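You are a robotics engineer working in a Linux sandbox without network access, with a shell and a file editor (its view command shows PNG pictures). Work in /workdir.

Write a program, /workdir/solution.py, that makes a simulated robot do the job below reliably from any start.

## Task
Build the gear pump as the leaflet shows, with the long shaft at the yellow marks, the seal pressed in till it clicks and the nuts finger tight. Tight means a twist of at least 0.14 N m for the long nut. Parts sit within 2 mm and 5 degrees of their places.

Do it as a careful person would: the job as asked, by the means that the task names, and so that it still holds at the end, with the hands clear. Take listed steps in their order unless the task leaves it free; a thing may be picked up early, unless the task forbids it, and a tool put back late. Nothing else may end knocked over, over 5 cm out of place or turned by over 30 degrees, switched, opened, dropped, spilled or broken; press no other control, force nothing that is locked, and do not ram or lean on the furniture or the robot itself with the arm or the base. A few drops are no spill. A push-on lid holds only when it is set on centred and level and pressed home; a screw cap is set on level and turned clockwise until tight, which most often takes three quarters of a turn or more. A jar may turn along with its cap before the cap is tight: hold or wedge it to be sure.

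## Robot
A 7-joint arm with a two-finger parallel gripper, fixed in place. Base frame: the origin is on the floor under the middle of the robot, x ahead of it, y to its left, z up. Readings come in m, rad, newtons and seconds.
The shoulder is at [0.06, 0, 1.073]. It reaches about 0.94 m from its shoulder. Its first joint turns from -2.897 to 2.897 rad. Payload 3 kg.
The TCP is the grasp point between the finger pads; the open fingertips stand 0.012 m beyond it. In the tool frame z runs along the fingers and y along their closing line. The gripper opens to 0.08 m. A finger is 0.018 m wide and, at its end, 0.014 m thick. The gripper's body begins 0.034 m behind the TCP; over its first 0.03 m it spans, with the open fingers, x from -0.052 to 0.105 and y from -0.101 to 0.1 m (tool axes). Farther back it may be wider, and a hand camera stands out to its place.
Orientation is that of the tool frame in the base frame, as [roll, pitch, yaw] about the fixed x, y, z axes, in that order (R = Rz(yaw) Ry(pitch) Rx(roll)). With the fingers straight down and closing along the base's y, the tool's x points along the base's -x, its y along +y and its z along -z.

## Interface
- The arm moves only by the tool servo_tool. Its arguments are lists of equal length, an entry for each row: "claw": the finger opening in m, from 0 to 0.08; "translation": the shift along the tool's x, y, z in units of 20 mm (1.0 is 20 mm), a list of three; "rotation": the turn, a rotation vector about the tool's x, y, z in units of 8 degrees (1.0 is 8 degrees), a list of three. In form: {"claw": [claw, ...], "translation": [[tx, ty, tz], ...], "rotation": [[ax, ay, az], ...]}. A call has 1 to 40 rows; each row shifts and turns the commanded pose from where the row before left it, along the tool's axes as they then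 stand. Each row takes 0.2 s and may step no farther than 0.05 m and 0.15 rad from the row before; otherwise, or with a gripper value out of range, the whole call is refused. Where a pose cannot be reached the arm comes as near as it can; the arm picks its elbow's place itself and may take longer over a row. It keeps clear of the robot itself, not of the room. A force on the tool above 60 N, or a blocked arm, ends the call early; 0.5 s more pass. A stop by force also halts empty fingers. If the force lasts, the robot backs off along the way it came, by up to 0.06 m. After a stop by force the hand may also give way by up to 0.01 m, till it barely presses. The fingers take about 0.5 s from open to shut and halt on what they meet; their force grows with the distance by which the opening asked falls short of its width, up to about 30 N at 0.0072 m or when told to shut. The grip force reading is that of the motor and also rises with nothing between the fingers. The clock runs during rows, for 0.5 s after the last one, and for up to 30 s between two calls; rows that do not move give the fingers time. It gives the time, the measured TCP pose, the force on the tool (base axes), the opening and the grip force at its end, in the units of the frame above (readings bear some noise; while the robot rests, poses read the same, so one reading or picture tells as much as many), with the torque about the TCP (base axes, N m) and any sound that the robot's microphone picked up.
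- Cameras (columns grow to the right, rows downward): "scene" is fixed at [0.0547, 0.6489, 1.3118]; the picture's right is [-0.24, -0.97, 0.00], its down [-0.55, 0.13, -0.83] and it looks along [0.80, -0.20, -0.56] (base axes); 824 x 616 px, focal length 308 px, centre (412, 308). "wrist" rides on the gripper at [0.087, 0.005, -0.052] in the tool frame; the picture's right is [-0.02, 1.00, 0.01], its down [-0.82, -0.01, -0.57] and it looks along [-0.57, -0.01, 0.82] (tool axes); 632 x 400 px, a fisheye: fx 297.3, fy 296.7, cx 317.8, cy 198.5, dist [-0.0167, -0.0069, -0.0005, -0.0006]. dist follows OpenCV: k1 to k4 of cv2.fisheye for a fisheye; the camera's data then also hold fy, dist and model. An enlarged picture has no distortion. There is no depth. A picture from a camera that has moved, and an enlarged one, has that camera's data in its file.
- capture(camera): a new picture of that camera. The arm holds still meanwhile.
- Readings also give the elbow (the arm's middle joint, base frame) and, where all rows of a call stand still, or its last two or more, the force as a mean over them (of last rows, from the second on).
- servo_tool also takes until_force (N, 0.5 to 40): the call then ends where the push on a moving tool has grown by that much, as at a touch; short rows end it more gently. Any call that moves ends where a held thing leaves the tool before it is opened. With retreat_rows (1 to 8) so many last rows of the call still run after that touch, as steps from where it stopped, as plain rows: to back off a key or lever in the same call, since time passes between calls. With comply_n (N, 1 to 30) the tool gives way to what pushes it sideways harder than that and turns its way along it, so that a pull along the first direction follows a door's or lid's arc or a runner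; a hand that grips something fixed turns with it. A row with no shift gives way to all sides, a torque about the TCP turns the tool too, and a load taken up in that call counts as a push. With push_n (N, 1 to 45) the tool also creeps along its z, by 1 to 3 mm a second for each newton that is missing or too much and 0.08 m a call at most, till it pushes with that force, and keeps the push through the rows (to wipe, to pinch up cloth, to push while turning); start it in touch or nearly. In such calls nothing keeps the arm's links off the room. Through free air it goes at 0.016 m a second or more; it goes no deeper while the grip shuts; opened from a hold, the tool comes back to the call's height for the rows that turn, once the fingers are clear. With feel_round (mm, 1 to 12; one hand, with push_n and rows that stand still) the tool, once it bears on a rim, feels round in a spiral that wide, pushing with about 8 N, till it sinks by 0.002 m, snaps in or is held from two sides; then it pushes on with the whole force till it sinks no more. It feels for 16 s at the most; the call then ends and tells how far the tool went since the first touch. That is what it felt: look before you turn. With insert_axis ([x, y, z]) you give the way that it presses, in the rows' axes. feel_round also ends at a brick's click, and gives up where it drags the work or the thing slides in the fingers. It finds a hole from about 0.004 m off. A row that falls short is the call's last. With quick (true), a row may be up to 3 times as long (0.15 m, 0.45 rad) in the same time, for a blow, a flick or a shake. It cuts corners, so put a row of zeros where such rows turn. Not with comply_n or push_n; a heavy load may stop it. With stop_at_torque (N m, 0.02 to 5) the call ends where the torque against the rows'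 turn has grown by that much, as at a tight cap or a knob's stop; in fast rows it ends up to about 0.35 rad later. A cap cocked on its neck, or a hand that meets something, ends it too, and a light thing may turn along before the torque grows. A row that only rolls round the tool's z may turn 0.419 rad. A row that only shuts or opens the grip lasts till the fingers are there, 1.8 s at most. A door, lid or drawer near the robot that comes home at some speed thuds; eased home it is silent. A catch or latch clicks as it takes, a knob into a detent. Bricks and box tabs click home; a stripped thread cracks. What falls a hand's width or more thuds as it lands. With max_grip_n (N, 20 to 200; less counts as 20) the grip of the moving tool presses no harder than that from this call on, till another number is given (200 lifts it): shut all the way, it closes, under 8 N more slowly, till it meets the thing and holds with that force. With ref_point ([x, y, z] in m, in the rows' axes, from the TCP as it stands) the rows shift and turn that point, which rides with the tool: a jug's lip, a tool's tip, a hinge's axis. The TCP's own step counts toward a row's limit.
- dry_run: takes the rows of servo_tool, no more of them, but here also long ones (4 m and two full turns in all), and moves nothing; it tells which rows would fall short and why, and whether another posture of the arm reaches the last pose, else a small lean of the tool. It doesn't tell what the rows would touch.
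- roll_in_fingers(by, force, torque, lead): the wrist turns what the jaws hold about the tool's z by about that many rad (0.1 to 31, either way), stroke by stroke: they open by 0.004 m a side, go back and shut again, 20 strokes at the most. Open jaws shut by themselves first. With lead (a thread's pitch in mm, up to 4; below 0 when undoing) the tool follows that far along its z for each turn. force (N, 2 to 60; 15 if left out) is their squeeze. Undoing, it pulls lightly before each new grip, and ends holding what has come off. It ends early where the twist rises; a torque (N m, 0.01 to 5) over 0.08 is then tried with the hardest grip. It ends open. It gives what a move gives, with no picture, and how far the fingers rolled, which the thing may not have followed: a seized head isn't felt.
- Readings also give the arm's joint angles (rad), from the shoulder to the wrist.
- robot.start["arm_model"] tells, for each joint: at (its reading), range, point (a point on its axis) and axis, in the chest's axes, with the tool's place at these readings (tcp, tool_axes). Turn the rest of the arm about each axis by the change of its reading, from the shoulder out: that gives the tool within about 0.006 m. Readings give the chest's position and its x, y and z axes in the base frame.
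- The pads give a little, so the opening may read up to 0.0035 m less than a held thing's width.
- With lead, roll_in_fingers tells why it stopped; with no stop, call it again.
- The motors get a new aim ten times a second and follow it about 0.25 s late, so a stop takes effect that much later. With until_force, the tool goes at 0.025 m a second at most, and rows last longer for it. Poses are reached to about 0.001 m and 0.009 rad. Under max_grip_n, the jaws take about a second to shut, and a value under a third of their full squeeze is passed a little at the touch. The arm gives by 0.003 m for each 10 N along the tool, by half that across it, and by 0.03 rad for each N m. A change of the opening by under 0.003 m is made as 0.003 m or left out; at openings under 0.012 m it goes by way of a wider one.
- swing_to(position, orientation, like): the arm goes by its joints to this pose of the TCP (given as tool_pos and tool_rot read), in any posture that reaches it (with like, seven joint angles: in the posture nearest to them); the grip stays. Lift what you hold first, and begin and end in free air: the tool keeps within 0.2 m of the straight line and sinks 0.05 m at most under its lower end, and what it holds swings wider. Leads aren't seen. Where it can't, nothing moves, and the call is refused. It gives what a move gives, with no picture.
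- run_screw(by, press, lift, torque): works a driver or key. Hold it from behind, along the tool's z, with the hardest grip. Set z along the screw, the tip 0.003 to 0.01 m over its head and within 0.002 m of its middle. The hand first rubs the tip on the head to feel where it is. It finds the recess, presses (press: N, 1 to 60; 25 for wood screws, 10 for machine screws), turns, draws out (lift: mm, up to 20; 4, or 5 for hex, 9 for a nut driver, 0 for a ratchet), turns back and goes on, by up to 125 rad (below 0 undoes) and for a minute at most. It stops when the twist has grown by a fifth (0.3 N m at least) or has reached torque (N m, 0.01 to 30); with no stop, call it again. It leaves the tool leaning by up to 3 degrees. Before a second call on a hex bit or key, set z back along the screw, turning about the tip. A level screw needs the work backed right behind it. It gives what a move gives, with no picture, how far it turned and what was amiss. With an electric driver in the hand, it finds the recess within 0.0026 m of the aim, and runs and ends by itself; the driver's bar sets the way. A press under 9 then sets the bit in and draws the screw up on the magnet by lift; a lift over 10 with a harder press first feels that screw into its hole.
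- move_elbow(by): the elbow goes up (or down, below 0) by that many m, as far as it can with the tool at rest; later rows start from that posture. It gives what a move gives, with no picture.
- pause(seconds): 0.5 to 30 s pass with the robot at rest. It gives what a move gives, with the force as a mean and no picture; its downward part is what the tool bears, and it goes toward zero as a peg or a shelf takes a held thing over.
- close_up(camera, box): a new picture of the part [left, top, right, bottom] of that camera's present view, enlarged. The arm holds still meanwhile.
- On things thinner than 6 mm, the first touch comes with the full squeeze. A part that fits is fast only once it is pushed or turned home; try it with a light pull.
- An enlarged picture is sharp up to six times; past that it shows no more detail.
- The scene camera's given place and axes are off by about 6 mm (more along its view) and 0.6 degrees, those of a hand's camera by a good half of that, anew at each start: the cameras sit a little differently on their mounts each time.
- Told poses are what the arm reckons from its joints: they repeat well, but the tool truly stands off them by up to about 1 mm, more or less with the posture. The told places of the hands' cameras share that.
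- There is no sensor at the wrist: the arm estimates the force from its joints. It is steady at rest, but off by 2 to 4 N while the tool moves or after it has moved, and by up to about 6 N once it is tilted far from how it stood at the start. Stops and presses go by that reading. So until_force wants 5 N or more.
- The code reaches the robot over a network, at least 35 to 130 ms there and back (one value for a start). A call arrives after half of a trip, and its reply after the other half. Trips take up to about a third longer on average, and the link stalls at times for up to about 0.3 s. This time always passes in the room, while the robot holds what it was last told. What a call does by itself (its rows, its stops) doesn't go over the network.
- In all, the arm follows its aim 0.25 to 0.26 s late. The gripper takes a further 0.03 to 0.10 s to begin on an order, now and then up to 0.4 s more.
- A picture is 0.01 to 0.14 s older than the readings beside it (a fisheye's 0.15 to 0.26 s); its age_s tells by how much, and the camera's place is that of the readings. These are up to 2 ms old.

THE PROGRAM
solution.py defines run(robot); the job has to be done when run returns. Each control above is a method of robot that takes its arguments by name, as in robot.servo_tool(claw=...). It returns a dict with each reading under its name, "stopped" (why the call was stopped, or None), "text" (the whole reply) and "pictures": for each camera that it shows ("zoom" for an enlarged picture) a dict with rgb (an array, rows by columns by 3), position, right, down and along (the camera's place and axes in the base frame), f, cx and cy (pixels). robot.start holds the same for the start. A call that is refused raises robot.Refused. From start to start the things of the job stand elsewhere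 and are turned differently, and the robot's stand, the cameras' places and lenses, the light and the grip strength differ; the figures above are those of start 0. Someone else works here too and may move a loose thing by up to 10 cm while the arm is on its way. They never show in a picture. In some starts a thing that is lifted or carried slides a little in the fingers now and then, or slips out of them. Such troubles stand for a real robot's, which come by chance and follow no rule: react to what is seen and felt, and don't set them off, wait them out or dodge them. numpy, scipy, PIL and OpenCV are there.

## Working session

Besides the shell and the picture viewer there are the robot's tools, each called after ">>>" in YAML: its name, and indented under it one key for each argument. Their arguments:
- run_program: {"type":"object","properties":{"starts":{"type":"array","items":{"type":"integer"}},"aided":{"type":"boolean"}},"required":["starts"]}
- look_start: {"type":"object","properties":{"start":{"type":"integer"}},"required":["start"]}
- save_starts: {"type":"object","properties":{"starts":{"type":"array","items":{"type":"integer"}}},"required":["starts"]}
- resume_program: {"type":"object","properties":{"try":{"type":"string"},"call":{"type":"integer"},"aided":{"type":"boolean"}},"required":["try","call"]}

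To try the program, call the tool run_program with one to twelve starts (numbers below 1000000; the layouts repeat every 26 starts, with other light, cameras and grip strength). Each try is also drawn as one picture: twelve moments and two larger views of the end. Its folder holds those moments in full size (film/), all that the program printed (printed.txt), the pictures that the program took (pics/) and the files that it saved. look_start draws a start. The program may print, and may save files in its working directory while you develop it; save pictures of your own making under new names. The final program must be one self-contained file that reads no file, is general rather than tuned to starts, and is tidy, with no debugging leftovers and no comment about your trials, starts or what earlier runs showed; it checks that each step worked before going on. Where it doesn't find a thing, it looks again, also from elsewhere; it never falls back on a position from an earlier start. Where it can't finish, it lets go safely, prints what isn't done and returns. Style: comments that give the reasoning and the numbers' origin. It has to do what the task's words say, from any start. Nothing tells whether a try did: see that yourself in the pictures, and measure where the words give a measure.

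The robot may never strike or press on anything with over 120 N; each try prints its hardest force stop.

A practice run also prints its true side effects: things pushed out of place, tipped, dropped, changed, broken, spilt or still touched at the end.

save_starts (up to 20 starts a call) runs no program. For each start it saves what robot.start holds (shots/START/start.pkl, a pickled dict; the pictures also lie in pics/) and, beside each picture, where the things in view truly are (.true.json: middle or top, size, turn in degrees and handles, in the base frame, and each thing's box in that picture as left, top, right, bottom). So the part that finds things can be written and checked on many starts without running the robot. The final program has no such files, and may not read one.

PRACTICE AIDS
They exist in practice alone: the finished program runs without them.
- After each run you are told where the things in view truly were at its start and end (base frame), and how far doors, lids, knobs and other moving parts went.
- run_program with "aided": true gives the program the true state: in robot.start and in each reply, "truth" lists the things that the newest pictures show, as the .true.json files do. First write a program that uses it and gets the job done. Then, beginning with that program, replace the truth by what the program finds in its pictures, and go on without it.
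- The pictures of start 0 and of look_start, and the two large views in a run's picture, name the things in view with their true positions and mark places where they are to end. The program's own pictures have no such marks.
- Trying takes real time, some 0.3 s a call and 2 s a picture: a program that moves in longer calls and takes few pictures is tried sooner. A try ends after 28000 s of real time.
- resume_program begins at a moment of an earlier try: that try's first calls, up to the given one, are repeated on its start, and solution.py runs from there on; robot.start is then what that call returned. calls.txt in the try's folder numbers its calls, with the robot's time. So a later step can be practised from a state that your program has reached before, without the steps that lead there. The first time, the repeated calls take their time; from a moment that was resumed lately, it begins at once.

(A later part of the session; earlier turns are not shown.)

```bash
cd /workdir && cat src/50_bench.py src/60_plan.py
```

```text
# ------------------------------------------------------------------ what is on the bench

# The board with what is built onto it, in the frame of a jig that stands in its place there. A prism is:
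# u, v, its turn, its two half sides, the radius by which it is grown all round, and the height of its top.
MAT_PRISM = (0, -96, 0, 398, 159, 0, MAT)
FIXTURES = ([(251.5, 7, 0, 104, 13, 0, -21)]  # the rack
            + [(u + side, 12, 0, 3.5, 18, 0, -34) for u in (-175, -315) for side in (-24, 24)]  # rails under the plates
            + [(u, -184, 0, 0, 0, 7, -34) for u in (-329, -277, -226, -174)])  # pegs under the washers
JIG_PRISMS = [(0, 0, 0, 80, 60, 0, -24.5), (0, 0, 0, 52, 29, 0, 0)] + [(*at, 0, 0, 0, 4, STUD_TOP) for at in STUDS]
LEAFLET = 87  # the leaflet's foot is at least this far behind the jig's middle
GOOD_MATCH = 0.33  # bare ground gives less than this, a part that is half hidden more
SURE_MATCH = 0.6  # print and parts of another kind give less than this
CLOSE_MATCH = 0.47  # and less than this from close by
FAINT_MATCH = 0.22  # a dark part between the dark pads still gives more than this


@dataclass(eq=False)
class Part:
    kind: Kind
    pose: Pose
    match: float = 1.0

    def corners(self):
        """Points on the rims of its bulk."""
        rim = np.c_[rectangle(1, 1), np.zeros(4)] if self.kind.slab else spokes(12)
        return self.pose @ np.vstack([(rim + Z * end) * size / 2 + Z * z for z, size in self.kind.solids for end in (1, -1)])

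    def prisms(self):
        R = self.pose.R
        for z, size in self.kind.solids:
            x, y, middle = self.pose @ (Z * z)
            if self.kind.slab:
                yaw = heading(R[:, 0])
                half = abs(rot(-Z * yaw) @ R) @ size / 2
                yield x, y, yaw, half[0], half[1], 0, middle + half[2]
            else:
                r, half, upright, level = size[0] / 2, size[2] / 2, abs(R[2, 2]), norm(R[:2, 2])
                yield x, y, heading(R[:, 2]), half * level, r - r * upright, r * upright, middle + half * upright + r * level

    def shown(self, views):
        """From each of up to three standpoints, the view that shows most of it; none unless there are two."""
        best = {}
        within = [view for view in views if view.inside(view.project(self.pose.p), 15)]
        for view, _, _, share in sorted(visible(within, self.pose, self.kind.sketch), key=lambda seen: -seen[3]):
            if share > 0.3:
                best.setdefault(next((eye for eye in best if norm(eye - view.pose.p) < 20), tuple(view.pose.p)), view)
        return list(best.values())[:3] if len(best) > 1 else []

    def refitted(self, views, shift, spin=60, tilt=0):
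        """The part as the views show it, within about shift mm, and spin and tilt mrad, of its pose."""
        kind, shift = self.kind, np.broadcast_to(shift, 3)
        seen = Part(kind, *fit(views, self.pose, kind.outline, np.r_[shift, 1, 1, spin if kind.period else 1]))
        if tilt:
            # A thin part's tilt toward the camera is hard to see, so it is believed only if it fits clearly better.
            tilted = Part(kind, *fit(views, self.pose, kind.outline, np.r_[shift, tilt, tilt, spin if kind.period else 1]))
            seen = seen.or_else(tilted, views, 0.06 if kind.size[0] < 25 else 0)
        return seen

    def or_else(self, other, views, lead):
        """The other fit if it is better by that lead, and not merely by turning faint edges out of sight."""
        mine, its = (1 + sum(len(seen[1]) for seen in visible(views, part.pose, part.kind.outline)) for part in (self, other))
        return other if other.match * min(1, 1.05 * its / mine) > self.match + lead else self

    def recognised(self, views, shift, spin):
        """The same for a loose part, which also has to have the right colour in at least half of the views."""
        seen = self.refitted(views, shift, spin, self.kind.wobble)
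        seen.match *= 2 * sum(right_colour(view, seen.kind, seen.pose) for view in views) >= len(views)
        return seen

    def ends(self):
        """Its pose with each end that may be taken for the top; a round part's y axis is made level."""
        for pose in (self.pose, self.pose.turned(X * np.pi))[:1 + self.kind.two_way]:
            if pose.axis[2] > -0.4:
                yield pose if self.kind.slab or self.kind.name == "nut" else pose.turned(Z * heading(pose.R[2] + 0.03 * pose.R[0]))

    def overlaps(self, other):
        """Whether two sightings cannot both be true."""
        small, large = sorted((self, other), key=lambda part: part.kind.size[0])
        return (abs(large.pose.inv() @ small.pose.p) < large.kind.size / 2 + small.kind.size[1] / 3 + Z * 20).all()


class Relief:
    """The top surface of everything on the table, as upright prisms."""

    def __init__(self, prisms, leaflet, table):
        self.prisms, self.leaflet, self.table = np.array(prisms), leaflet, table

    def level_with(self, foot):
        """A part that was seen from close by tells the height of its support better than the distant jig does."""
        self.prisms[abs(self.prisms[:, 6] - foot) < 3, 6] = foot
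        self.table = foot if abs(self.table - foot) < 3 else self.table

    def gaps(self, points, prisms):
        x, y, yaw, half_x, half_y, radius, _ = prisms.T
        dx, dy = points[:, :1] - x, points[:, 1:2] - y
        along, across = dx * np.cos(yaw) + dy * np.sin(yaw), dy * np.cos(yaw) - dx * np.sin(yaw)
        return np.hypot((abs(along) - half_x).clip(0), (abs(across) - half_y).clip(0)) - radius

    def depth(self, points, margin):
        """How far the points must rise to clear all that stands within margin of them; below 0 they are clear."""
        near = self.gaps(points.mean(0)[None], self.prisms)[0] < norm(np.ptp(points[:, :2], axis=0)) + margin
        prisms = self.prisms[near]
        tops = np.where(self.gaps(points, prisms) <= margin, prisms[:, 6], self.table).max(1, initial=self.table)
        # The leaflet is a card 250 mm high that leans back by 29 degrees.
        leaflet = ((self.leaflet.inv() @ points)[:, 1] / 0.55).clip(0, 260)
        return (np.maximum(tops, self.table + leaflet) - points[:, 2]).max()


class Bench:
    """Where the jig, the board and the parts are."""

    def __init__(self, jig, scale):
        self.jig, self.board, self.scale = jig, jig, scale
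        self.kinds = {kind.name: kind.at_scale(scale) for kind in KINDS}
        self.loose, self.fitted = [], []
        self.cramped = 0  # 1 to 3 while a part is taken that cannot be had with the usual margins

    def on_board(self, u, v, z=MAT):
        return self.board @ (np.array([u, v, z]) * self.scale)

    def on_jig(self, place, z):
        return self.jig @ Pose(np.r_[place, z] * self.scale)

    def placed(self, frame, prisms):
        for u, v, yaw, *sizes, top in prisms:
            x, y, z = frame @ (np.array([u, v, top]) * self.scale)
            yield (x, y, yaw + heading(frame.R[:, 0]), *np.array(sizes) * self.scale, z)

    def relief(self, without=None):
        prisms = [*self.placed(self.board, [MAT_PRISM] + FIXTURES), *self.placed(self.jig, JIG_PRISMS)]
        prisms += [prism for part in self.loose + self.fitted if part is not without for prism in part.prisms()]
        relief = Relief(prisms, self.board @ Pose(Y * (LEAFLET + 25 * self.cramped)), self.on_board(0, 0, TABLE)[2])
        if without:
            relief.level_with(without.corners()[:, 2].min())
        return relief

    def stack(self):
        """The height of the pump's top face over the rear cover's."""
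        return sum(part.kind.height for part in self.fitted if part.kind.slab)

    def blockers(self, eye):
        """The pump, its foot, the rack and all pins, a little shrunk so that what lies on them still shows."""
        s = self.scale
        pins = [(self.on_jig(place, STUD_TOP / 2).p, np.array([8, 8, STUD_TOP]) * s) for place in STUDS]
        pins += [(part.pose.p, part.kind.solids[0][1]) for part in self.fitted if not part.kind.slab]
        return [box(self.jig, np.array([-51, -28, -25]) * s, (51 * s, 28 * s, self.stack() - 2.5)),
                box(self.jig, np.array([-79, -59, -42]) * s, np.array([79, 59, -27.5]) * s),
                box(self.board, np.array([149, -5, -45]) * s, np.array([354, 19, -22]) * s),
                *(Box(Pose(p, rot(Z * heading(eye - p))), size * (0.35, 0.44, 0.47)) for p, size in pins)]

    def move_jig(self, pose):
        for part in self.fitted:
            part.pose = pose @ self.jig.inv() @ part.pose
        self.jig = pose

    def missing(self, kind):
        needed = sum(step.name == kind.name for step in STEPS)
        return needed - sum(part.kind is kind for part in self.loose + self.fitted)

    def candidates(self, views, kind, lying):
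        """Fits of the likeliest sightings, till enough of them are sure."""
        if self.missing(kind) <= 0:
            return []
        mat, relief = self.on_board(0, 0)[2], self.relief()
        z = mat + kind.size[1 if lying else 2] / 2
        seen = [(score, pose, view) for view in views for score, pose in sightings(view, kind, kind.orientations(lying), z)]
        rough, parts = [], []
        for _, pose, view in sorted(seen, key=lambda sighting: -sighting[0])[:120]:
            # The table, the mat and the pegs are 8 mm apart in height, and a part that fell may lie on the jig's foot
            # or the rack. The other views tell which it is.
            tops = relief.prisms[relief.gaps(pose.p[None], relief.prisms)[0] < 12, 6] - mat
            for level in z + np.r_[np.array([-8, 0, 8]) * self.scale, tops[(tops > 10) & (tops < 25)]]:
                part = Part(kind, Pose(view.on_level(view.project(pose.p[None]), level)[0], pose.R))
                if self.vacant(part):
                    rough.append(replace(part, match=match(part.shown(views), part.pose, kind.sketch, kind.blur)))
        for guess in sorted(rough, key=lambda part: -part.match):
            sure = [part for part in parts if part.match > SURE_MATCH]
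            if len(parts) > (30 if len(sure) < self.missing(kind) else 2 * len(sure) + 2):
                break
            if not any(guess.overlaps(part) for part in sure):
                parts.append(guess.recognised(guess.shown(views), 1.5 * kind.blur, 80))
        return parts

    def vacant(self, part):
        """Whether a loose part can lie there: not in the pump, the jig's foot, the leaflet or another part."""
        u, v, z = self.jig.inv() @ part.pose.p / self.scale
        if abs(u) < 52 and abs(v) < 29 or abs(u) < 80 and abs(v) < 60 and z < -24 or v > 110:
            return False
        return not any(part.overlaps(other) for other in self.loose)


# ------------------------------------------------------------------ planning

RELEASE = 7  # how much wider than a part the fingers open to let it go, in mm


@dataclass
class Grasp:
    tool: Pose
    opening: float
    held: Part  # with its pose in the tool's frame


def covered(held):
    """How much of a held part's height lies on both pads, which are 18 mm square."""
    kind, shares = held.kind, []
    for side in (0.5, -0.5):
        foot = (held.pose.inv() @ (0, side * kind.grip, 8)) * (1, 1, 0) * kind.slab
        x, _, z = (held.pose @ (foot + np.linspace(-0.5, 0.5, 100)[:, None] * Z * kind.height)).T
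        shares.append(np.mean((abs(x) < 9) & (abs(z - 3) < 9)))
    return min(shares) * kind.height


class Planner:
    """Chooses poses for the hand. It always comes from above, so a pose that clears the relief can be reached."""

    def __init__(self, arm, bench):
        self.arm, self.bench = arm, bench

    def shortfall(self, relief, tool, openings, margin):
        """How much higher than the pose the hand has to stay; it is placed to about 0.7 mm."""
        return max(0.0, relief.depth(tool @ hand_points(*openings), margin) + 0.7)

    def reachable(self, relief, tool):
        joints = self.arm.posture(tool)
        return (joints is not None and relief.depth(self.arm.forearm(joints), 10) < -5
                and self.arm.posture(tool + Z * 35) is not None)

    def effort(self, tool):
        """Small for an upright hand that need not turn far from how it stands."""
        return angle(tool.axis, -Z) + 0.1 * angle(tool.R[:, 1], self.arm.aim.R[:, 1])

    def hidden(self, relief, tool, part):
        """Whether a stud or the rack stands between the part and the camera while the hand hovers over this pose."""
        sight = np.linspace(part.pose.p + Z * part.kind.height / 2, tool @ self.arm.mount.p + Z * part.kind.hover, 30)
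        return not part.kind.slab and relief.depth(sight[4:], 5) > 0

    def spins(self, kind):
        """The turns about its axis with which a part may go onto the jig."""
        if not kind.period:
            return span(0, 2 * np.pi, np.pi / 12)[1:]
        first = 0
        if kind.name == "idler gear":  # a gap has to face the drive gear's tooth, and the two turn against each other
            drive = next(part for part in self.bench.fitted if part.kind.name == "drive gear")
            first = kind.period / 2 - heading((self.bench.jig.inv() @ drive.pose).R[:, 0])
        return first + np.arange(0, 2 * np.pi - 0.01, kind.period)

    def seating(self, held, step):
        """The pose in which a held part goes home, and from how high it must slide there by itself; or None."""
        return self.seat_with(held, step, 1) or self.seat_with(held, step, 0)

    def seat_with(self, held, step, spare):
        """The same with so many mm to spare, as a part never sits in the fingers quite as planned."""
        kind, relief, options = held.kind, self.bench.relief(), []
        if angle(held.pose.axis, -Z) > kind.lean + 0.07 or norm(np.cross(held.pose.p - Z * 5, held.pose.axis)) > 8:
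            return None
        for spin in self.spins(kind):
            seat = self.bench.on_jig(step.place, step.home).turned(Z * spin)
            tool = seat @ held.pose.inv()
            drop = self.shortfall(relief, tool, (kind.grip, kind.grip + RELEASE), 0.6 + spare)
            if drop < kind.drop + 1 - spare:
                options.append((0.2 * drop + self.effort(tool) + 2 * self.hidden(relief, tool, Part(kind, seat)), seat, drop, tool))
        options.sort(key=lambda option: option[0])
        return next(((seat, drop) for _, seat, drop, tool in options if self.reachable(relief, tool)), None)

    def holds(self, part, fitting):
        """Costs and poses of the hand on the part, with the part's pose; for fitting, only those that are square enough."""
        kind, fine = part.kind, np.pi / (36 if self.bench.cramped else 12)
        leans = [lean for lean in np.arange(-14, 15) * 0.15 if not fitting or abs(lean) <= kind.lean]
        spins = np.arange(0, 2 * np.pi - 0.01, np.pi if kind.slab else np.pi / 3 if kind.name == "nut" else fine)
        # A part that lies close to something is taken off its middle.
        shifts = (0, -5, 5) if fitting or not kind.slab else (0, -30, 30)
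        rolls = np.array([0, -1, 1]) * (0.04 if fitting else 0.1) if kind.slab else (0,)
        for pose in part.ends():
            corners = np.pi / 6 * (kind.name == "nut" and pose.axis[2] < 0.7)  # a lying nut has no upright flats
            for spin, lean, shift, roll in itertools.product(spins + corners, leans, shifts, rolls):
                R = rot(X * roll) @ down(spin, lean)
                touch = rot(Z * spin) @ (shift, 0, (kind.height - kind.bite) / 2)
                tool = pose @ Pose(touch - R[:, 2] * (12 - kind.bite / 2), R)
                if tool.axis[2] < -0.6 and abs(tool.R[2, 1]) < (0.4 if kind.period else 0.15):
                    # A lean below 0 lowers the camera till it sees a pin side-on and cannot tell its tilt.
                    side_on = 2.5 * max(-lean, 0) * (kind.height > 30)
                    yield self.effort(tool) + 2 * abs(roll) + 0.5 * bool(shift) + side_on, tool, pose

    def grips(self, part, fitting, origin=None):
        """The holds that are clear of all else, the roomiest first; origin is the part before a planned move."""
        kind, relief = part.kind, self.bench.relief(without=origin or part)
        holds = sorted(self.holds(part, fitting), key=lambda hold: hold[0] + self.hidden(relief, hold[1], part))
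        offered, full = set(), min(kind.bite, kind.height)
        tiers = [(16, 5, 0.7 * full), (12, 2, 0.7 * full), (7, 1, min(2.5, 0.6 * full)), (5, 0.7, min(2.5, 0.6 * full))]
        for room, margin, least in tiers[:3 + (self.bench.cramped > 1)]:
            for _, tool, pose in holds:
                tool = tool + Z * self.shortfall(relief, tool, (kind.grip, kind.grip + room), margin)
                held = Part(kind, tool.inv() @ pose)
                seat = tuple(np.r_[held.pose.p, held.pose.axis * 20, held.pose.R[:, 0] * 4 * bool(kind.period)].round())
                if seat not in offered and covered(held) >= least and self.reachable(relief, tool):
                    offered.add(seat)
                    yield Grasp(tool, kind.grip + room, held)

    def direct_grasp(self, part, step, origin=None):
        return next((grasp for grasp in self.grips(part, True, origin) if self.seat_with(grasp.held, step, 1)), None)

    def grasp(self, part, step):
        """One from which the part can be fitted, or else stood somewhere for a second grip; or None."""
        others = itertools.islice(self.grips(part, False), 60)
        return self.direct_grasp(part, step) or next((grasp for grasp in others if self.berth(grasp.held, step, part)), None)

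    def berth(self, held, step, origin=None):
        """A pose on a free patch of the mat where the held part can be stood and then gripped squarely."""
        bench, kind, relief = self.bench, held.kind, self.bench.relief(without=origin)
        spots = [bench.on_board(u, v) for u, v in grid(span(-300, 300, 30), span(-210, -100, 20))]
        others = relief.prisms[1:]
        spots.sort(key=lambda spot: max(0, norm(spot - self.arm.shoulder) - 730) - relief.gaps(spot[None], others).min())
        # A squat part rights itself from a slant of 0.3 rad, which spares the hand that much of its pitch.
        squat = kind.height < kind.size[0]
        slants, drop = (0, 0.3, -0.3) if squat and not kind.slab else (0,), 9 if kind.height < kind.size[0] / 3 else 1
        for slant, spot in itertools.product(slants, spots[:12:3]):
            tools = []
            for yaw in span(0, 2 * np.pi, np.pi / 6)[1:]:
                tool = Pose(R=rot(Z * yaw) @ held.pose.R.T).turned(Y * slant)
                foot = np.r_[(tool @ held.pose.p)[:2], (tool @ held.corners())[:, 2].min()]
                tools.append(tool + (spot - foot))
            for tool in sorted(tools, key=self.effort):
                pose = tool @ held.pose
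                if (relief.depth(tool @ held.corners(), 12) < 1.5 and self.shortfall(relief, tool, (kind.grip + RELEASE,), 4) < drop
                        and self.reachable(relief, tool)):
                    standing = Pose(spot + Z * kind.height / 2, aligning(pose.axis, Z) @ pose.R)
                    if self.direct_grasp(Part(kind, standing), step, origin):
                        return pose
        return None

    def clear(self, tool, opening, without=None):
        relief = self.bench.relief(without)
        return self.shortfall(relief, tool, (opening,), 1) == 0 and self.reachable(relief, tool)

    def haul(self, part, step):
        """For a slab beyond reach: where the shut fingertips come down behind it, where they end, and its pose then."""
        kind, mat = part.kind, self.bench.on_board(0, 0)[2]
        outward = unit(part.pose.R[:, 1] * (1, 1, 0)) * np.sign(part.pose.R[:, 1] @ (part.pose.p - self.arm.shoulder))

        def behind(pose, gap, lean):
            brim = pose.p + outward * (kind.grip / 2 + gap) + Z * kind.height / 2
            tip = brim + (outward * np.tan(lean) - Z) * min(5, brim[2] - mat - 1.3)
            return Pose(tip, down(heading(outward), lean)) @ Pose((9, 0, -12))

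        # A plate either stays level on its rails, which reach 18 mm from its middle, or comes right off them.
        ends = part.pose + outward * -11, part.pose + (outward * -56 + Z * (mat + kind.height / 2 - part.pose.p[2]))
        for end, lean in itertools.product(ends, (0.3, 0.45, 0.6, 0.7, 0.8)):
            first, last = behind(part.pose, 5, lean), behind(end, 0, lean)
            if self.clear(first, 0) and self.clear(last, 0, part) and self.direct_grasp(Part(kind, end), step, part):
                return first, last, end
        return None

    def pinch(self, part):
        """A pose of the hand on a standing pin, with the fingers closing across their present line; or None."""
        tools = (tool for _, tool, _ in sorted(self.holds(part, True), key=lambda hold: hold[0]))
        return next((tool for tool in tools if abs(tool.R[:, 1] @ self.arm.aim.R[:, 1]) < 0.3 and self.clear(tool, 20)), None)

    def tamping(self, kind, step):
        """The pose and the opening with which the fingertips rest on a part that is home, or None."""
        bench, relief = self.bench, self.bench.relief()
        # They straddle what stands out of it: the shaft, the stud or the dowels.
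        opening = (53 if kind.slab else {"seal": 12, "washer": 8}.get(kind.name, 0)) * bench.scale
        opening += 2 * (0 < opening < 20)
        top = bench.on_jig(step.place, step.home) + Z * kind.height / 2
        tools = [top @ Pose(down(yaw, pitch) @ (9 * np.sign(pitch), 0, -12), down(yaw, pitch))
                 for yaw in span(0, 2 * np.pi, np.pi if kind.slab else np.pi / 6)[1:] for pitch in (0, -0.3)]
        return next(((tool, opening) for tool in sorted(tools, key=self.effort)
                     if self.shortfall(relief, tool, (opening,), 0.5) < 2 and self.reachable(relief, tool)), None)
```

```bash
cd /workdir && cat src/70_scout.py
```

```text
# ------------------------------------------------------------------ getting about and looking


class Scout:
    """Carries the hand through free air, and keeps the bench's model true with the hand's camera."""

    def __init__(self, arm):
        self.arm, self.bench = arm, None
        self.held = None  # the part in the fingers, with its pose in the tool's frame

    def check(self, stopped=None):
        if self.held and self.arm.width < self.held.kind.grip / 2:
            part, self.held = self.held, None
            raise Lost(f"the {part.kind.name} slipped out of the fingers")
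        if stopped:
            raise Setback(f"a move through free air ended early ({stopped})")

    def load(self):
        """The points of the hand and of what it holds, in the tool's frame."""
        points = hand_points(self.arm.width)
        return np.r_[points, self.held.corners()] if self.held else points

    def raised(self, pose, level):
        """The pose with all of the hand above that level, and its joint angles or None."""
        for _ in range(2):
            pose, joints = self.arm.stretched(pose + Z * max(0, level - (pose @ self.load())[:, 2].min()))
        return pose, joints

    def rise(self, way):
        """Straight up, slowly at first, so that a part leaves its hole or the fingers a part without a jerk."""
        heights = [height for height in np.cumsum([2, 4, 7, 10] + [20] * 20) if height < way] + [way]
        self.check(self.arm.follow([self.arm.aim + Z * height for height in heights]))

    def travel(self, goal):
        """Up, and across to the goal or to above it."""
        arm, relief = self.arm, self.bench.relief()
        for room in (14, 28, 45, 75, 120):
            (start, _), (end, last) = (self.raised(pose, relief.prisms[:, 6].max() + room) for pose in (arm.aim, goal))
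            if last is None:
                continue
            if start.p[2] > arm.aim.p[2] + 1:
                self.check(arm.move(start, step=25))
            path = np.linspace(arm.joints, last, 25)[1:]
            if all(relief.depth(arm.kinematics(joints)[0] @ self.load(), 8) < -9 for joints in path):
                return self.check(arm.swing(end, last))
        raise Setback("there is no clear way for the hand")

    def lower(self, goal):
        """Down among the parts; it ends at a light touch, in case something has been put there."""
        self.check(self.arm.move(goal, step=5, rest=2, until_force=10))

    def approach(self, goal, opening=None):
        arm = self.arm
        if norm((goal.p - arm.aim.p)[:2]) > 8 or norm(rotvec(goal.R @ arm.aim.R.T)) > 0.15:
            self.travel(goal)
        if opening is not None and opening != arm.claw:
            arm.jaws(opening)
        self.lower(goal)

    def look(self, point, radius):
        view = self.arm.zoom(point, radius)
        view.blockers += self.bench.blockers(view.pose.p)
        return view

    def look_at(self, part):
        return self.look(part.pose.p, max(25, 0.7 * part.kind.size.max()))

    def perch(self, eye):
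        """Puts the camera at eye, or nearer the robot, looking down with the open fingers 30 degrees off."""
        arm, ahead = self.arm, self.bench.board.R[:, 1]
        for back, turn in itertools.product((0, 40, 80, 120), (0, -0.15, -0.3, -0.45, -0.6, -0.9, 0.5)):
            R = down(heading(ahead) + turn, 0.42)
            pose = Pose(eye - ahead * back - R @ arm.mount.p, R)
            if arm.posture(pose) is not None:
                self.travel(pose)
                return arm.jaws(0 if self.held else 80)
        raise Setback("the camera cannot be brought there")

    def find_jig(self):
        """Looks out and down from shoulder height, first the way the hand stands, then to either side."""
        arm, scale = self.arm, 0.96  # the middle of the kits' sizes
        ahead = heading(arm.pose.p - arm.shoulder)
        arm.move(arm.aim + Z * max(0, arm.shoulder[2] - arm.aim.p[2]), claw=80)
        for reach, turn in itertools.product((480, 560), (0, 0.6, -0.6, 1.2, -1.2)):
            pose = Pose(arm.shoulder, rot(Z * (ahead + turn))) @ Pose((reach, 0, 50), down(np.pi, 0.15))
            joints = arm.posture(pose)
            if joints is None or arm.swing(pose, joints):
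                continue
            arm.rest()
            rgb, tried = arm.robot.capture(camera="wrist")["pictures"]["wrist"]["rgb"], []
            for patch in yellow_patches(rgb, 12):
                if len(tried) < 6 and all(norm(patch.mean(0) - pixel) > 25 for pixel in tried):
                    tried.append(patch.mean(0))
                    view = arm.zoom(arm.camera.p + 450 * arm.sight(tried[-1]), 140)
                    for guess in jig_guesses(view, scale):
                        jig, quality = fit([view], guess, scaled(jig_outline(), scale), (4, 4, 8, 15, 15, 30), 2000)
                        # A drawing of the jig has no studs that stand up, and matches far less well.
                        if quality > 0.55 and norm(jig.p - arm.shoulder) < 1000:
                            return jig, scale
        raise Trouble("the jig with its yellow marks was not found")

    def calibrate(self):
        """Finds the jig, the kit's scale and the camera's true place from views all round the jig."""
        arm, outline, shots = self.arm, jig_outline(), []
        rough, scale = self.find_jig()
        jig, state, anchors = rough, np.r_[np.zeros(12), 100 * scale], outline[::9, :3]

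        def errors(x):
            points = rough.nudged(x) @ (anchors * x[12] / 100)
            for view, _ in shots:
                view.pose = view.told.nudged(x[6:12])
            misses = [(view.project(points) - pixels).ravel() * 200 / view.f for view, pixels in shots]
            return np.concatenate(misses + [x[6:12] * 0.05, [(x[12] - 96) * 0.05]])  # weak priors for the first views

        side, back = np.pi / 2, 2.9
        for yaw, pitch, distance in ((0, 0, 330), (0, 0, 220), (0, -0.3, 260), (-side, 0, 330), (-side, 0, 220),
                                     (-side, 0.4, 220), (side, 0, 330), (side, 0.4, 220), (side, 0, 220),
                                     (back, 0.6, 280), (back, 0.6, 200)):
            pose = arm.facing(jig.p, down(heading(-jig.R[:, 1]) + yaw, pitch), distance)
            if arm.posture(pose) is None:
                continue
            self.bench = Bench(jig, scale)
            self.travel(pose)
            arm.rest()
            view = arm.zoom(jig.p + Z * 10, 90)
            guesses = [jig, *itertools.islice(jig_guesses(view, scale), 2)]
            seen, quality = max((fit([view], guess, scaled(outline, scale), (3, 3, 3, 12, 12, 20)) for guess in guesses),
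                                key=lambda result: result[1])
            if quality > 0.5:
                shots.append((view, view.project(seen @ (anchors * scale))))
                solution = least_squares(errors, state, loss="cauchy" if len(shots) > 7 else "linear", f_scale=0.15)
                state = solution.x
                jig, arm.correction, scale = rough.nudged(state), state[6:12], state[12] / 100
        if len(shots) < 5 or solution.fun.std() > 1:
            raise Trouble("the views of the jig do not agree")
        self.bench = Bench(Pose(jig.p, aligning(jig.axis, Z) @ jig.R), scale)  # the table is level

    def survey(self, shift):
        """Pictures of strips across the board, each from above it and from the next strip toward the middle."""
        bench, views = self.bench, []
        stands = {u: (u, u - 190 * np.sign(u - 1)) for u in (-380, -190, 0, 190, 380)}
        for stand in stands:
            self.perch(bench.on_board(stand, shift - 95, MAT + 400))
            views += [self.look(bench.on_board(u, v), 120 * bench.scale) for u in stands if stand in stands[u] for v in (-205, 10)]
        return views

    def inspect(self, part):
        """A doubtful sighting, fitted again from half as far."""
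        views = []
        for side in (-45, 45):
            self.perch(part.pose.p + self.bench.board.R @ (side, -45, 215))
            views.append(self.look_at(part))
        return part.recognised(views, 2.5, 200)

    def take_stock(self, shift=0):
        """Forgets the parts that are no longer where they were, and looks for all that are missing."""
        bench, views = self.bench, self.survey(shift)
        for part in list(bench.loose):
            if part.shown(views) and part.refitted(part.shown(views), 1).match < GOOD_MATCH:
                bench.loose.remove(part)
        # Slabs come first, since their holes pass for small parts; a part is upright unless none is found so.
        slabs, small = ([kind for kind in bench.kinds.values() if kind.slab == slab] for slab in (True, False))
        for kinds, lying in ((slabs, False), (small, False), ([kind for kind in small if kind.name != "washer"], True)):
            doubts = []
            for part in sorted((part for kind in kinds for part in bench.candidates(views, kind, lying)), key=lambda part: -part.match):
                like = [other for other in doubts if other.kind is part.kind]
                if (part.match < GOOD_MATCH or bench.missing(part.kind) <= 0 or not bench.vacant(part)
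                        or len(like) > 3 or any(part.overlaps(other) for other in like)):
                    continue
                seen = part if part.match > SURE_MATCH + 0.1 * lying else self.inspect(part)
                (bench.loose if seen.match > CLOSE_MATCH else doubts).append(seen)

    def spot_jig(self, radius):
        """Whether the jig can be made out from where the hand stands; its pose is then brought up to date."""
        bench, view = self.bench, self.look(self.bench.jig.p, radius)
        if self.held:
            pose = self.arm.pose @ self.held.pose
            view.blockers += [Box(pose @ Pose(Z * z), size / 2 + 1) for z, size in self.held.kind.solids]
        outline, best = scaled(np.r_[jig_outline(), jig_silhouette()], bench.scale), CLOSE_MATCH
        for guess, shift in itertools.chain([(bench.jig, 1), (bench.jig, 5)], ((guess, 5) for guess in jig_guesses(view, bench.scale))):
            level = Pose(np.r_[guess.p[:2], bench.board.p[2]], guess.R)
            pose, quality = fit([view], level, outline, (shift, shift, 0.3, 0.01, 0.01, 10 * shift))
            if quality > best:
                best = quality
                bench.move_jig(pose)
            if best > SURE_MATCH:
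                break
        return best > CLOSE_MATCH

    def find_jig_again(self):
        """The jig is not fixed, and a part that goes in a little askew slides it along the mat."""
        stands = [(0, -70, 250), (-90, -110, 330), (90, -110, 330)]
        radius = 95
        while not self.spot_jig(radius):
            if not stands:
                raise Setback("the jig is not where it was")
            self.perch(self.bench.jig @ stands.pop(0))
            radius += 40
```

```bash
cd /workdir && cat src/80_job.py; cat dev/hook.py; cat dev/mk.sh; cat dev/st.py; cat dev/ed.py
```

```text
# ------------------------------------------------------------------ the job

PITCH = 1.25  # of the studs' M8 thread
FLAT = np.pi / 3
TIGHT = 0.2  # N m; 0.14 is asked for, and the arm's estimate of a twist is off by up to 0.05
JAMMED = 0.4  # N m; in a long, fast stroke that estimate wanders by up to 0.3
PRESS_FITS = ("dowel", "seal")


class Fitter(Scout):
    """Builds the pump."""

    @property
    def planner(self):
        return Planner(self.arm, self.bench)

    def choose(self, step):
        """The loose part that is easiest to take for this step."""
        bench = self.bench
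        parts = sorted((part for part in bench.loose if part.kind.name == step.name),
                       key=lambda part: norm(part.pose.p - self.arm.shoulder))
        if not parts:
            raise Lost(f"no {step.name} is to be seen")
        for bench.cramped in range(4):
            for way, part in itertools.product((self.planner.direct_grasp, self.draw_near, self.planner.grasp), parts):
                if way(part, step):
                    return part
        raise Setback(f"the fingers find no room at the {step.name}")

    def draw_near(self, part, step):
        """Pulls a slab toward the robot if that brings it within reach of an upright hand."""
        plan = part.kind.slab and self.planner.haul(part, step)
        if plan:
            first, last, end = plan
            self.approach(first, 0)
            self.check(self.arm.move(last, step=3, until_force=10))
            part.pose = end
            self.arm.move(last + unit(first.p - last.p) * 4)
            self.rise(25)
        return bool(plan)

    def pick(self, part, step):
        arm, kind, grasp = self.arm, part.kind, None
        for looks in range(5):
            grasp = self.planner.grasp(part, step) or grasp
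            if not grasp:
                raise Setback(f"the fingers find no room at the {kind.name}")
            across = grasp.tool.R[:, 1]
            hover = grasp.tool + unit(Z - across * across[2]) * kind.hover
            if looks and norm(hover.p - arm.aim.p) < 4 and norm(rotvec(hover.R @ arm.aim.R.T)) < 0.15 or looks == 4:
                break
            self.approach(hover, grasp.opening)
            seen = part.recognised([self.look_at(part)], 1.5, 60)
            if seen.match < GOOD_MATCH:
                self.bench.loose.remove(part)
                raise Lost(f"the {kind.name} is not where it was")
            # A grasp that only just had room is kept if the part is within the hand's own accuracy of where it was planned.
            shift, part.pose = seen.pose.p - part.pose.p, seen.pose
            grasp = replace(grasp, tool=grasp.tool + shift) if norm(shift) < 1.5 else None
        arm.claw = grasp.opening
        self.lower(grasp.tool)
        arm.jaws(0)
        self.bench.loose.remove(part)
        # The pads give by up to 3.5 mm, and a nut that is taken by its corners is 2 mm wider.
        if not -3.5 < arm.width - kind.grip < 2.5:
            width = arm.width
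            arm.jaws(grasp.opening)
            raise Lost(f"the fingers closed to {width:.0f} mm, which is not the {kind.name}'s width")
        self.held = grasp.held
        self.rise(32)
        arm.rest()
        self.study_grip()

    def study_grip(self):
        """Measures how the part sits in the fingers: it moves as they shut, and it may slide later."""
        self.check()
        view = self.look_at(Part(self.held.kind, self.arm.pose @ self.held.pose))
        expected = Part(self.held.kind, self.arm.pose @ self.held.pose)
        spin = 50 if expected.kind.slab else 250  # a shaft rolls into the pads' grooves
        seen = expected.refitted([view], 1, spin, 25)
        if seen.match < SURE_MATCH:
            seen = seen.or_else(expected.refitted([view], 3.5, spin, 150), [view], 0.08)
        if seen.match > FAINT_MATCH:
            self.held.pose = self.arm.pose.inv() @ seen.pose
        return seen.match > FAINT_MATCH

    def let_go(self):
        kind, self.held = self.held.kind, None
        self.arm.jaws(kind.grip + RELEASE)
        self.rise(kind.hover)

    def set_down(self, step):
        """Stands the held part on a free patch of the mat."""
        arm, kind = self.arm, self.held.kind
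        pose = self.planner.berth(self.held, step)
        if not pose:
            raise Trouble(f"there is no place to set the {kind.name} down")
        self.approach(pose @ self.held.pose.inv() + Z * 20)
        self.study_grip()
        tool = pose @ self.held.pose.inv()
        drop = self.planner.shortfall(self.bench.relief(), tool, (kind.grip + RELEASE,), 1)
        self.approach(tool + Z * (drop + 3))
        arm.press(tool + Z * (drop or -2), 6, step=1.5)
        self.bench.loose.append(Part(kind, Pose(pose.p, aligning(pose.axis, Z) @ pose.R)))
        self.let_go()

    def seating(self, step):
        seating = self.planner.seating(self.held, step)
        if not seating:
            raise Setback(f"the {step.name} has turned in the fingers")
        return seating

    def offer(self, step, attempt):
        """Brings the held part over its place and slides it on as far as the fingers can follow."""
        arm, kind = self.arm, self.held.kind
        lead_in = (step.entry - step.home) * self.bench.scale
        seat, drop = self.seating(step)
        # A slab has to be well up for the camera to see the studs under it.
        self.approach(seat @ self.held.pose.inv() + Z * (lead_in + (35 if kind.slab else 15)))
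        self.find_jig_again()
        if not self.study_grip():
            raise Setback(f"the {kind.name} cannot be made out in the fingers")
        seat, drop = self.seating(step)
        # Later attempts feel round the place, by about the chamfers' width.
        seat = seat.turned(Z * 0.06 * np.sin(2 * attempt) * ("gear" in kind.name)) + rot(Z * 2.4 * attempt) @ X * 0.7 * bool(attempt)
        home = seat @ self.held.pose.inv()
        self.approach(home + Z * (lead_in + 3))
        # A dowel is only started, as it slides in the fingers beyond 25 N; a nut stays on the thread's end.
        goal, limit, slack = {"dowel": (lead_in - 6, 20, 2.8 + 0.3 * min(attempt, 4)), "nut": (lead_in - 1.5, 6, 3)}.get(kind.name, (1, 14, 2))
        goal = max(goal, drop)
        first = goal if goal > lead_in - 8 else lead_in - 5
        left = arm.press(home + Z * first, limit)
        if left < 1.5 and first > goal:
            left = arm.press(home + Z * goal, limit, step=7)
        self.check()
        if left > slack:
            self.rise(home.p[2] + lead_in + 10 - arm.aim.p[2])
            raise Setback(f"the {kind.name} caught on something {left:.0f} mm early")
        return seat

    def find_in_place(self, kind, pose):
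        """The pose of a part that should be at this one, or has stuck on the way down to it."""
        on_jig = self.bench.jig.inv() @ pose
        for side in (0, -60, 60):
            if side:
                self.perch(pose.p + self.bench.jig.R @ (side, -60, 170))
                self.find_jig_again()
                pose = self.bench.jig @ on_jig
            self.arm.rest()
            view = self.look_at(Part(kind, pose))
            seen = Part(kind, pose).refitted([view], (0.5, 0.5, 1), 100)
            for lift in sorted(span(-3, 24, 0.75), key=lambda lift: -match([view], pose + Z * lift, kind.outline, 0.4))[:6]:
                if seen.match < SURE_MATCH:
                    seen = seen.or_else(Part(kind, pose + Z * lift).refitted([view], (0.5, 0.5, 1), 300, 30), [view], 0.03)
            if seen.match > GOOD_MATCH and norm((seen.pose.p - pose.p)[:2]) < 3:
                return Pose(seen.pose.p, aligning(seen.pose.axis, Z) @ seen.pose.R)
        raise Lost(f"the {kind.name} is not to be seen in its place")

    def tamp(self, kind, step, height):
        """Presses on a part that stands that high with the fingertips; returns how high they feel it then."""
        arm, plan = self.arm, self.planner.tamping(kind, step)
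        if not plan:
            raise Trouble(f"the fingers cannot get at the {kind.name} to press it home")
        tool, opening = plan
        self.approach(tool + Z * (height + 12), opening)
        self.lower(tool + Z * (height + 2))
        # A press fit takes 42 N at most, and the force reading is off by up to 6 N.
        beyond = 2.5 if kind.name == "seal" else 0  # there it is the click that ends the push
        height = arm.press(tool + Z * -beyond, 52 if kind.name in PRESS_FITS else 20, step=5) - beyond
        self.rise(12)
        return height

    def true_up(self, part):
        """Pinches a cocked dowel upright over its hole, first along one line and then across it."""
        for _ in range(2):
            tool = self.planner.pinch(part)
            if tool:
                self.approach(tool, 20)
                self.arm.jaws(0)
                self.arm.jaws(20)
                self.rise(part.kind.hover)

    def drive_home(self, kind, step, seat):
        """Lets go of the part and makes sure that it is home; returns its pose."""
        if self.held:
            self.let_go()
        pose = self.find_in_place(kind, seat)
        height = pose.p[2] - seat.p[2]
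        home = height < 1.2 and kind.name not in PRESS_FITS
        for attempt in range(3):
            if not home:
                if attempt and kind.name == "dowel":
                    self.true_up(Part(kind, seat + Z * height))
                height = self.tamp(kind, step, max(height, 0))
                home = height < 1.5 and (kind.name != "seal" or bool(self.arm.sounds))
        if not home:
            raise Trouble(f"the {kind.name} does not go home; it is {height:.1f} mm above its place")
        return Pose(seat.p, pose.R)

    def start_thread(self):
        """A first quarter turn about the nut's own axis, which is not quite the hand's; returns the nut's pose."""
        arm, grip = self.arm, self.held.pose
        nut, turn = arm.aim @ grip, min(np.pi / 2, arm.limits[6, 1] - 0.05 - arm.joints[6])
        arm.follow([nut.turned(Z * -a) @ grip.inv() for a in span(0, max(turn, 0.01), 0.14)[1:]], stop_at_torque=JAMMED)
        self.check()
        kind, self.held = self.held.kind, None
        arm.jaws(kind.size[0] + 3.5)  # clear of its corners, and no wider, to be clear of the next nut
        return arm.pose @ grip

    def run_down(self, turn):
        """Turns the nut between the open fingers clockwise, in strokes as long as the wrist allows."""
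        arm, opening = self.arm, self.arm.claw
        low, high = arm.limits[6] + (0.12, -0.15)
        while turn > 0.2:
            back = min((arm.joints[6] - low) // FLAT, np.ceil((arm.joints[6] + turn - high) / FLAT)).clip(0) * FLAT
            stroke = min(turn, high - arm.joints[6] + back)
            rolls = [arm.aim.turned(Z * -a) for a in span(0, back, 0.41)]
            ready = rolls[-1] + Z * -PITCH * stroke / (2 * np.pi)
            self.check(arm.follow(rolls + [ready] * 2, [opening] * (len(rolls) + 1) + [0]))
            if arm.follow([ready.turned(Z * a) for a in span(0, stroke, 0.41)[1:]], stop_at_torque=JAMMED):
                break
            turn -= stroke
        arm.jaws(opening)

    def screw_on(self, kind, step, pose):
        """Runs the nut down till a third of a turn is left, then tightens it by torque; returns its pose."""
        arm, bench = self.arm, self.bench
        pose, tight = self.start_thread() if self.held else pose, 0
        for _ in range(12):
            pose = self.find_in_place(kind, pose)
            if not self.spot_jig(95):  # little of the jig shows from here, but the nut moves with it
                bench.move_jig(bench.jig + (pose.p - bench.on_jig(step.place, 0).p) * (0.6, 0.6, 0))
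            seat = bench.on_jig(step.place, step.home)
            height = pose.p[2] - seat.p[2]
            if tight >= 2 and height < 1:
                self.rise(kind.bite + 8)
                return pose
            # The nearest pair of flats that the wrist can turn to; a turn to the left lowers its joint's angle.
            yaw = heading(arm.aim.R[:, 0])
            turns = wrap(heading(pose.R[:, 0]) - yaw, FLAT) + np.array([0, FLAT, -FLAT])
            yaw += next(turn for turn in turns if arm.limits[6, 0] + 0.05 < arm.joints[6] - turn < arm.limits[6, 1] - 0.05)
            tool = Pose(seat.p + Z * (height + kind.height / 2 + 12.5 - kind.bite), down(yaw))
            if norm(tool.p - arm.aim.p) > 8:
                self.approach(tool, kind.size[0] + 3.5)
            self.check(arm.move(tool, rest=1))
            grip = tool.inv() @ pose
            if height > 0.8:
                self.run_down((height - 0.4) * (0.9 if height > 3 else 1) * 2 * np.pi / PITCH)
            else:
                tight += "torque asked for" in arm.roll(2 * np.pi, TIGHT, PITCH)
            if "crack" in arm.sounds:
                raise Trouble("a thread has been stripped")
            pose = arm.pose @ grip
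        raise Trouble("a nut does not get tight")

    def fetch(self, step):
        """Ends with a part for this step held so that it can be fitted."""
        for _ in range(4):
            if not self.held:
                self.pick(self.choose(step), step)
            if self.planner.seating(self.held, step):
                return
            self.set_down(step)
        raise Trouble(f"the {step.name} cannot be gripped squarely")

    def fit_part(self, step):
        kind, seat, offers = self.bench.kinds[step.name], None, 0
        for attempt in range(12):
            try:
                if attempt and not self.held and not seat:
                    self.take_stock(shift=-40 * (attempt % 3))  # from other standpoints each time
                if self.held and not seat and offers == 5:  # it may sit askew in the fingers in a way that does not show
                    self.set_down(step)
                    offers = 0
                if not seat:
                    self.fetch(step)
                    offers += 1
                    seat = self.offer(step, offers - 1)
                pose = (self.screw_on if kind.name == "nut" else self.drive_home)(kind, step, seat)
                return self.bench.fitted.append(Part(kind, pose))
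            except Setback as setback:
                print(f"{kind.name}: {setback}; trying again")
                if isinstance(setback, Lost):
                    seat, offers = None, 0
        raise Trouble(f"the {kind.name} could not be fitted")

    def withdraw(self):
        """Sets down what is still held, and takes the hand up and away from the work."""
        if self.held:
            self.set_down(STEPS[len(self.bench.fitted)])
        if self.bench:
            self.perch(self.bench.on_board(0, -130, MAT + 380))


def run(robot):
    fitter = Fitter(Arm(robot, robot.start))
    try:
        fitter.calibrate()
        fitter.take_stock()
        for step in STEPS:
            fitter.fit_part(step)
        print("The pump is built.")
    except (Trouble, robot.Refused) as trouble:
        left = STEPS[len(fitter.bench.fitted) if fitter.bench else 0:]
        print(f"Not finished: {trouble}. Still to be fitted: {', '.join(step.name for step in left)}.")
    try:
        fitter.withdraw()
    except (Trouble, robot.Refused) as trouble:
        print(f"The hand could not be taken clear: {trouble}.")


import pickle,builtins,time,traceback,os
np.set_printoptions(precision=1,suppress=True,linewidth=200,legacy='1.25')
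Pose.__repr__=lambda s:'%s%s'%(s.p,s.twist()[3:].round().astype(int))
_log=open('log.txt','w'); _tr=open('truth.pkl','wb'); _t0=time.time(); _S={'n':0,'F':None,'k':0,'quiet':False}
def log(*a):
    F=_S['F']; builtins.print('%d|%.0f|%.0f'%(_S['n'],F.arm.reply['t'] if F else 0,time.time()-_t0),*a,file=_log,flush=True)
def print(*a): builtins.print(*a); log('PRINT',*a)
def inJ(p):
    b=_S['F'].bench; return b.jig.inv()@p if b else p
def extra(o):
    return ' | '.join(l for l in o.get('text','').split('\n') if l and not l.startswith('joints allow') and l.split(':')[0] not in ('mean force','t','tool_pos','tool_rot','contact_force','moment','grip_width','gripper_force','joint angles','elbow','chest position','chest axes'))[:400]
def save(v,pose,M,name):
    im=np.ascontiguousarray(v.rgb[...,::-1])
    for _,P,_,_ in visible([v],pose,M):
        for u in v.project(pose@P): cv2.circle(im,tuple(int(a) for a in (u*16).clip(-9999,99999)),12,(255,0,255),-1,cv2.LINE_AA,4)
    _S['k']+=1; cv2.imwrite('d%03d_%03d_%s.jpg'%(_S['n'],_S['k'],name.replace(' ','_')),im)
def hook(cls,name,before=None,after=None):
    f=getattr(cls,name)
    def g(s,*a,**k):
        if before: before(s,*a,**k)
        r=f(s,*a,**k)
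        if after: after(r,s,*a,**k)
        return r
    setattr(cls,name,g)
def _refit(r,s,views,*a,**k):
    if not _S['quiet'] and (len(a)>1 or r.match<.45) and (len(views)==1 or r.match>0):
        log('  see',s.kind.name,'%.2f'%r.match,'d',s.pose.inv()@r.pose,'J',inJ(r.pose.p)); views and save(views[0],r.pose,s.kind.outline,s.kind.name)
hook(Part,'refitted',after=_refit)
hook(Bench,'candidates',lambda *a:_S.update(quiet=True),lambda *a:_S.update(quiet=False))
hook(Scout,'take_stock',after=lambda r,s,*a,**k:log('stock',[(p.kind.name[:3],round(p.match,2),inJ(p.pose.p).round()) for p in s.bench.loose],'MISSING',[k.name for k in s.bench.kinds.values() if s.bench.missing(k)>0]))
hook(Scout,'calibrate',after=lambda r,s:log('cal',s.bench.jig,'%.4f'%s.bench.scale,s.arm.correction))
hook(Scout,'look',after=lambda r,s,*a:_S.update(view=r))
def _mj(s,pose):
    o=scaled(np.r_[jig_outline(),jig_silhouette()],s.scale); log('  jig %.2f'%match([_S['view']],pose,o),s.jig.inv()@pose); save(_S['view'],pose,o,'jig')
hook(Bench,'move_jig',_mj)
hook(Fitter,'pick',lambda s,p,st:log(' pick',inJ(p.pose.p)),lambda r,s,*a:log(' held',s.held.pose.p,(s.held.pose.axis*1000).round(),'w %.1f'%s.arm.width,s.arm.reply.get('gripper_force')))
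hook(Fitter,'set_down',lambda s,st:log(' set_down'))
hook(Fitter,'tamp',lambda s,k,st,h:log(' tamp %.1f'%h),lambda r,*a:log(' tamped %.1f'%r))
hook(Fitter,'run_down',lambda s,t:log(' run_down %.1f'%t),lambda r,s,t:log(' ran',inJ(s.arm.pose.p),s.arm.joints))
hook(Arm,'press',lambda s,*a,**k:_S.update(P=[]),lambda r,s,g,*a,**k:log('  press',inJ(g.p),'left %.1f'%r,' '.join('%.1f/%.0f'%(z-g.p[2],f) for z,f in _S.pop('P'))))
hook(Fitter,'screw_on',lambda *a:_S.update(V=1),lambda *a:_S.update(V=0))
def _state(F,st):
    b=F.bench; i=STEPS.index(st); log('STEP',i,st.name)
    pickle.dump(dict(i=i,n=_S['n'],J=b.jig.twist(),B=b.board.twist(),s=b.scale,fix=F.arm.correction,start=_S['start'],aim=F.arm.aim.twist(),claw=F.arm.claw,
        loose=[(p.kind.name,p.pose.twist(),p.match) for p in b.loose],fitted=[(p.kind.name,p.pose.twist(),p.match) for p in b.fitted]),open('state%02d.pkl'%i,'wb'))
    if i>=STOP: raise Trouble('dev stop')
hook(Fitter,'fit_part',_state)
hook(Scout,'__init__',after=lambda r,s,a:_S.update(F=s))
def restore(F,C):
    T=lambda x:Pose().nudged(x); b=F.bench=Bench(T(C['J']),C['s']); b.board=T(C['B']); F.arm.correction=C['fix']
    b.loose,b.fitted=([Part(b.kinds[n],T(x),m) for n,x,m in C[k]] for k in ('loose','fitted'))
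    F.arm.rest(); F.arm.aim=T(C['aim']); F.arm.claw=C['claw']
_run=run
def run(robot):
    class R:
        start=robot.start; Refused=robot.Refused
        def __getattr__(s,n):
            def f(**k):
                _S['n']+=1
                try: r=getattr(robot,n)(**k)
                except robot.Refused as e: _S['n']-=1; log('REFUSED',n,e); raise
                if 'P' in _S and 'tool_pos' in r: _S['P'].append((r['tool_pos'][2]*1000,r['contact_force'][2]))
                if n not in('close_up','capture') and (extra(r) or r.get('stopped')): log('  !',n,r.get('stopped'),extra(r),inJ(np.array(r['tool_pos'])*1000),r['contact_force'],r['grip_width'])
                if 'truth' in r:
                    pickle.dump((_S['n'],r['truth']),_tr); _tr.flush()
                if _S.get('V'):
                    if n=='close_up' and 'truth' in r: log('   T',[(inJ(np.array(t['centre'])*1000),t.get('yaw'),t.get('tilt')) for t in r['truth'] if 'nut' in t['name'] and norm(inJ(np.array(t['centre'])*1000)[:2])<60])
                    elif 'tool_pos' in r and n!='pause': log('   V',n,len(k.get('claw',[])),inJ(np.array(r['tool_pos'])*1000),r['contact_force'],r['moment'],r['grip_width'],'q7 %.2f'%r['joint angles'][6])
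                return r
            return f
    st=dict(robot.start)
    try:
        if RESUME:
            C=pickle.load(open(RESUME,'rb')); _S['start']=C['start']; _S['n']=C['n']; F=Fitter(Arm(R(),C['start'])); restore(F,C)
            if 'experiment' in globals(): return experiment(F,C)
            for s in STEPS[C['i']:]: F.fit_part(s)
            F.withdraw()
        else:
            st['pictures']={'wrist':st['pictures']['wrist']}; _S['start']=st; _run(R())
    except Exception: log(traceback.format_exc()); builtins.print('CRASH')
    log('END')
#!/bin/bash
# usage: mk.sh STOP [state.pkl] [extra.py]
cd /workdir; (cat src/[1-9]*.py; echo; echo "STOP=${1:-99}; RESUME='${2:+/workdir/$2}'"; cat dev/hook.py $3) > solution.py; python3 -m py_compile solution.py; python3 -m pyflakes solution.py 2>/dev/null | head
from lib import *
def state(path):
    C=pickle.load(open('/workdir/runs/'+path,'rb')); T=lambda x:Pose().nudged(x)
    a=Arm(None,C['start']); b=Bench(T(C['J']),C['s']); b.board=T(C['B']); a.correction=C['fix']; a.aim=T(C['aim'])
    b.loose,b.fitted=([Part(b.kinds[n],T(x),m) for n,x,m in C[k]] for k in ('loose','fitted'))
    return a,b,C
import json,os
def picture(run,call):
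    """the zoom picture taken at that call"""
    d='/workdir/runs/%s/'%run; calls=[int(l.split()[0]) for l in open(d+'calls.txt') if 'close_up' in l]
    f=sorted(glob.glob(d+'pics/*zoom.png'),key=lambda f:int(os.path.basename(f).split('_')[0]))
    assert len(f)==len(calls),(len(f),len(calls))
    f=f[calls.index(call)]; p=json.load(open(f[:-4]+'.json')); p['rgb']=cv2.imread(f)[...,::-1].copy(); p['file']=f; return p
class Replay:
    def __init__(s,p): s.p=p
    def close_up(s,**k): return {'pictures':{'zoom':s.p}}
def view_at(run,call,a,b,width=80):
    a.robot=Replay(picture(run,call)); a.width=width; v=a.zoom(b.jig.p,50); v.blockers+=b.blockers(v.pose.p); return v
def sub(f,a,b):
    import glob
    f=glob.glob('/workdir/src/%s_*.py'%f)[0] if isinstance(f,int) else f
    s=open(f).read(); assert s.count(a)==1,(f,a,s.count(a)); open(f,'w').write(s.replace(a,b))
```

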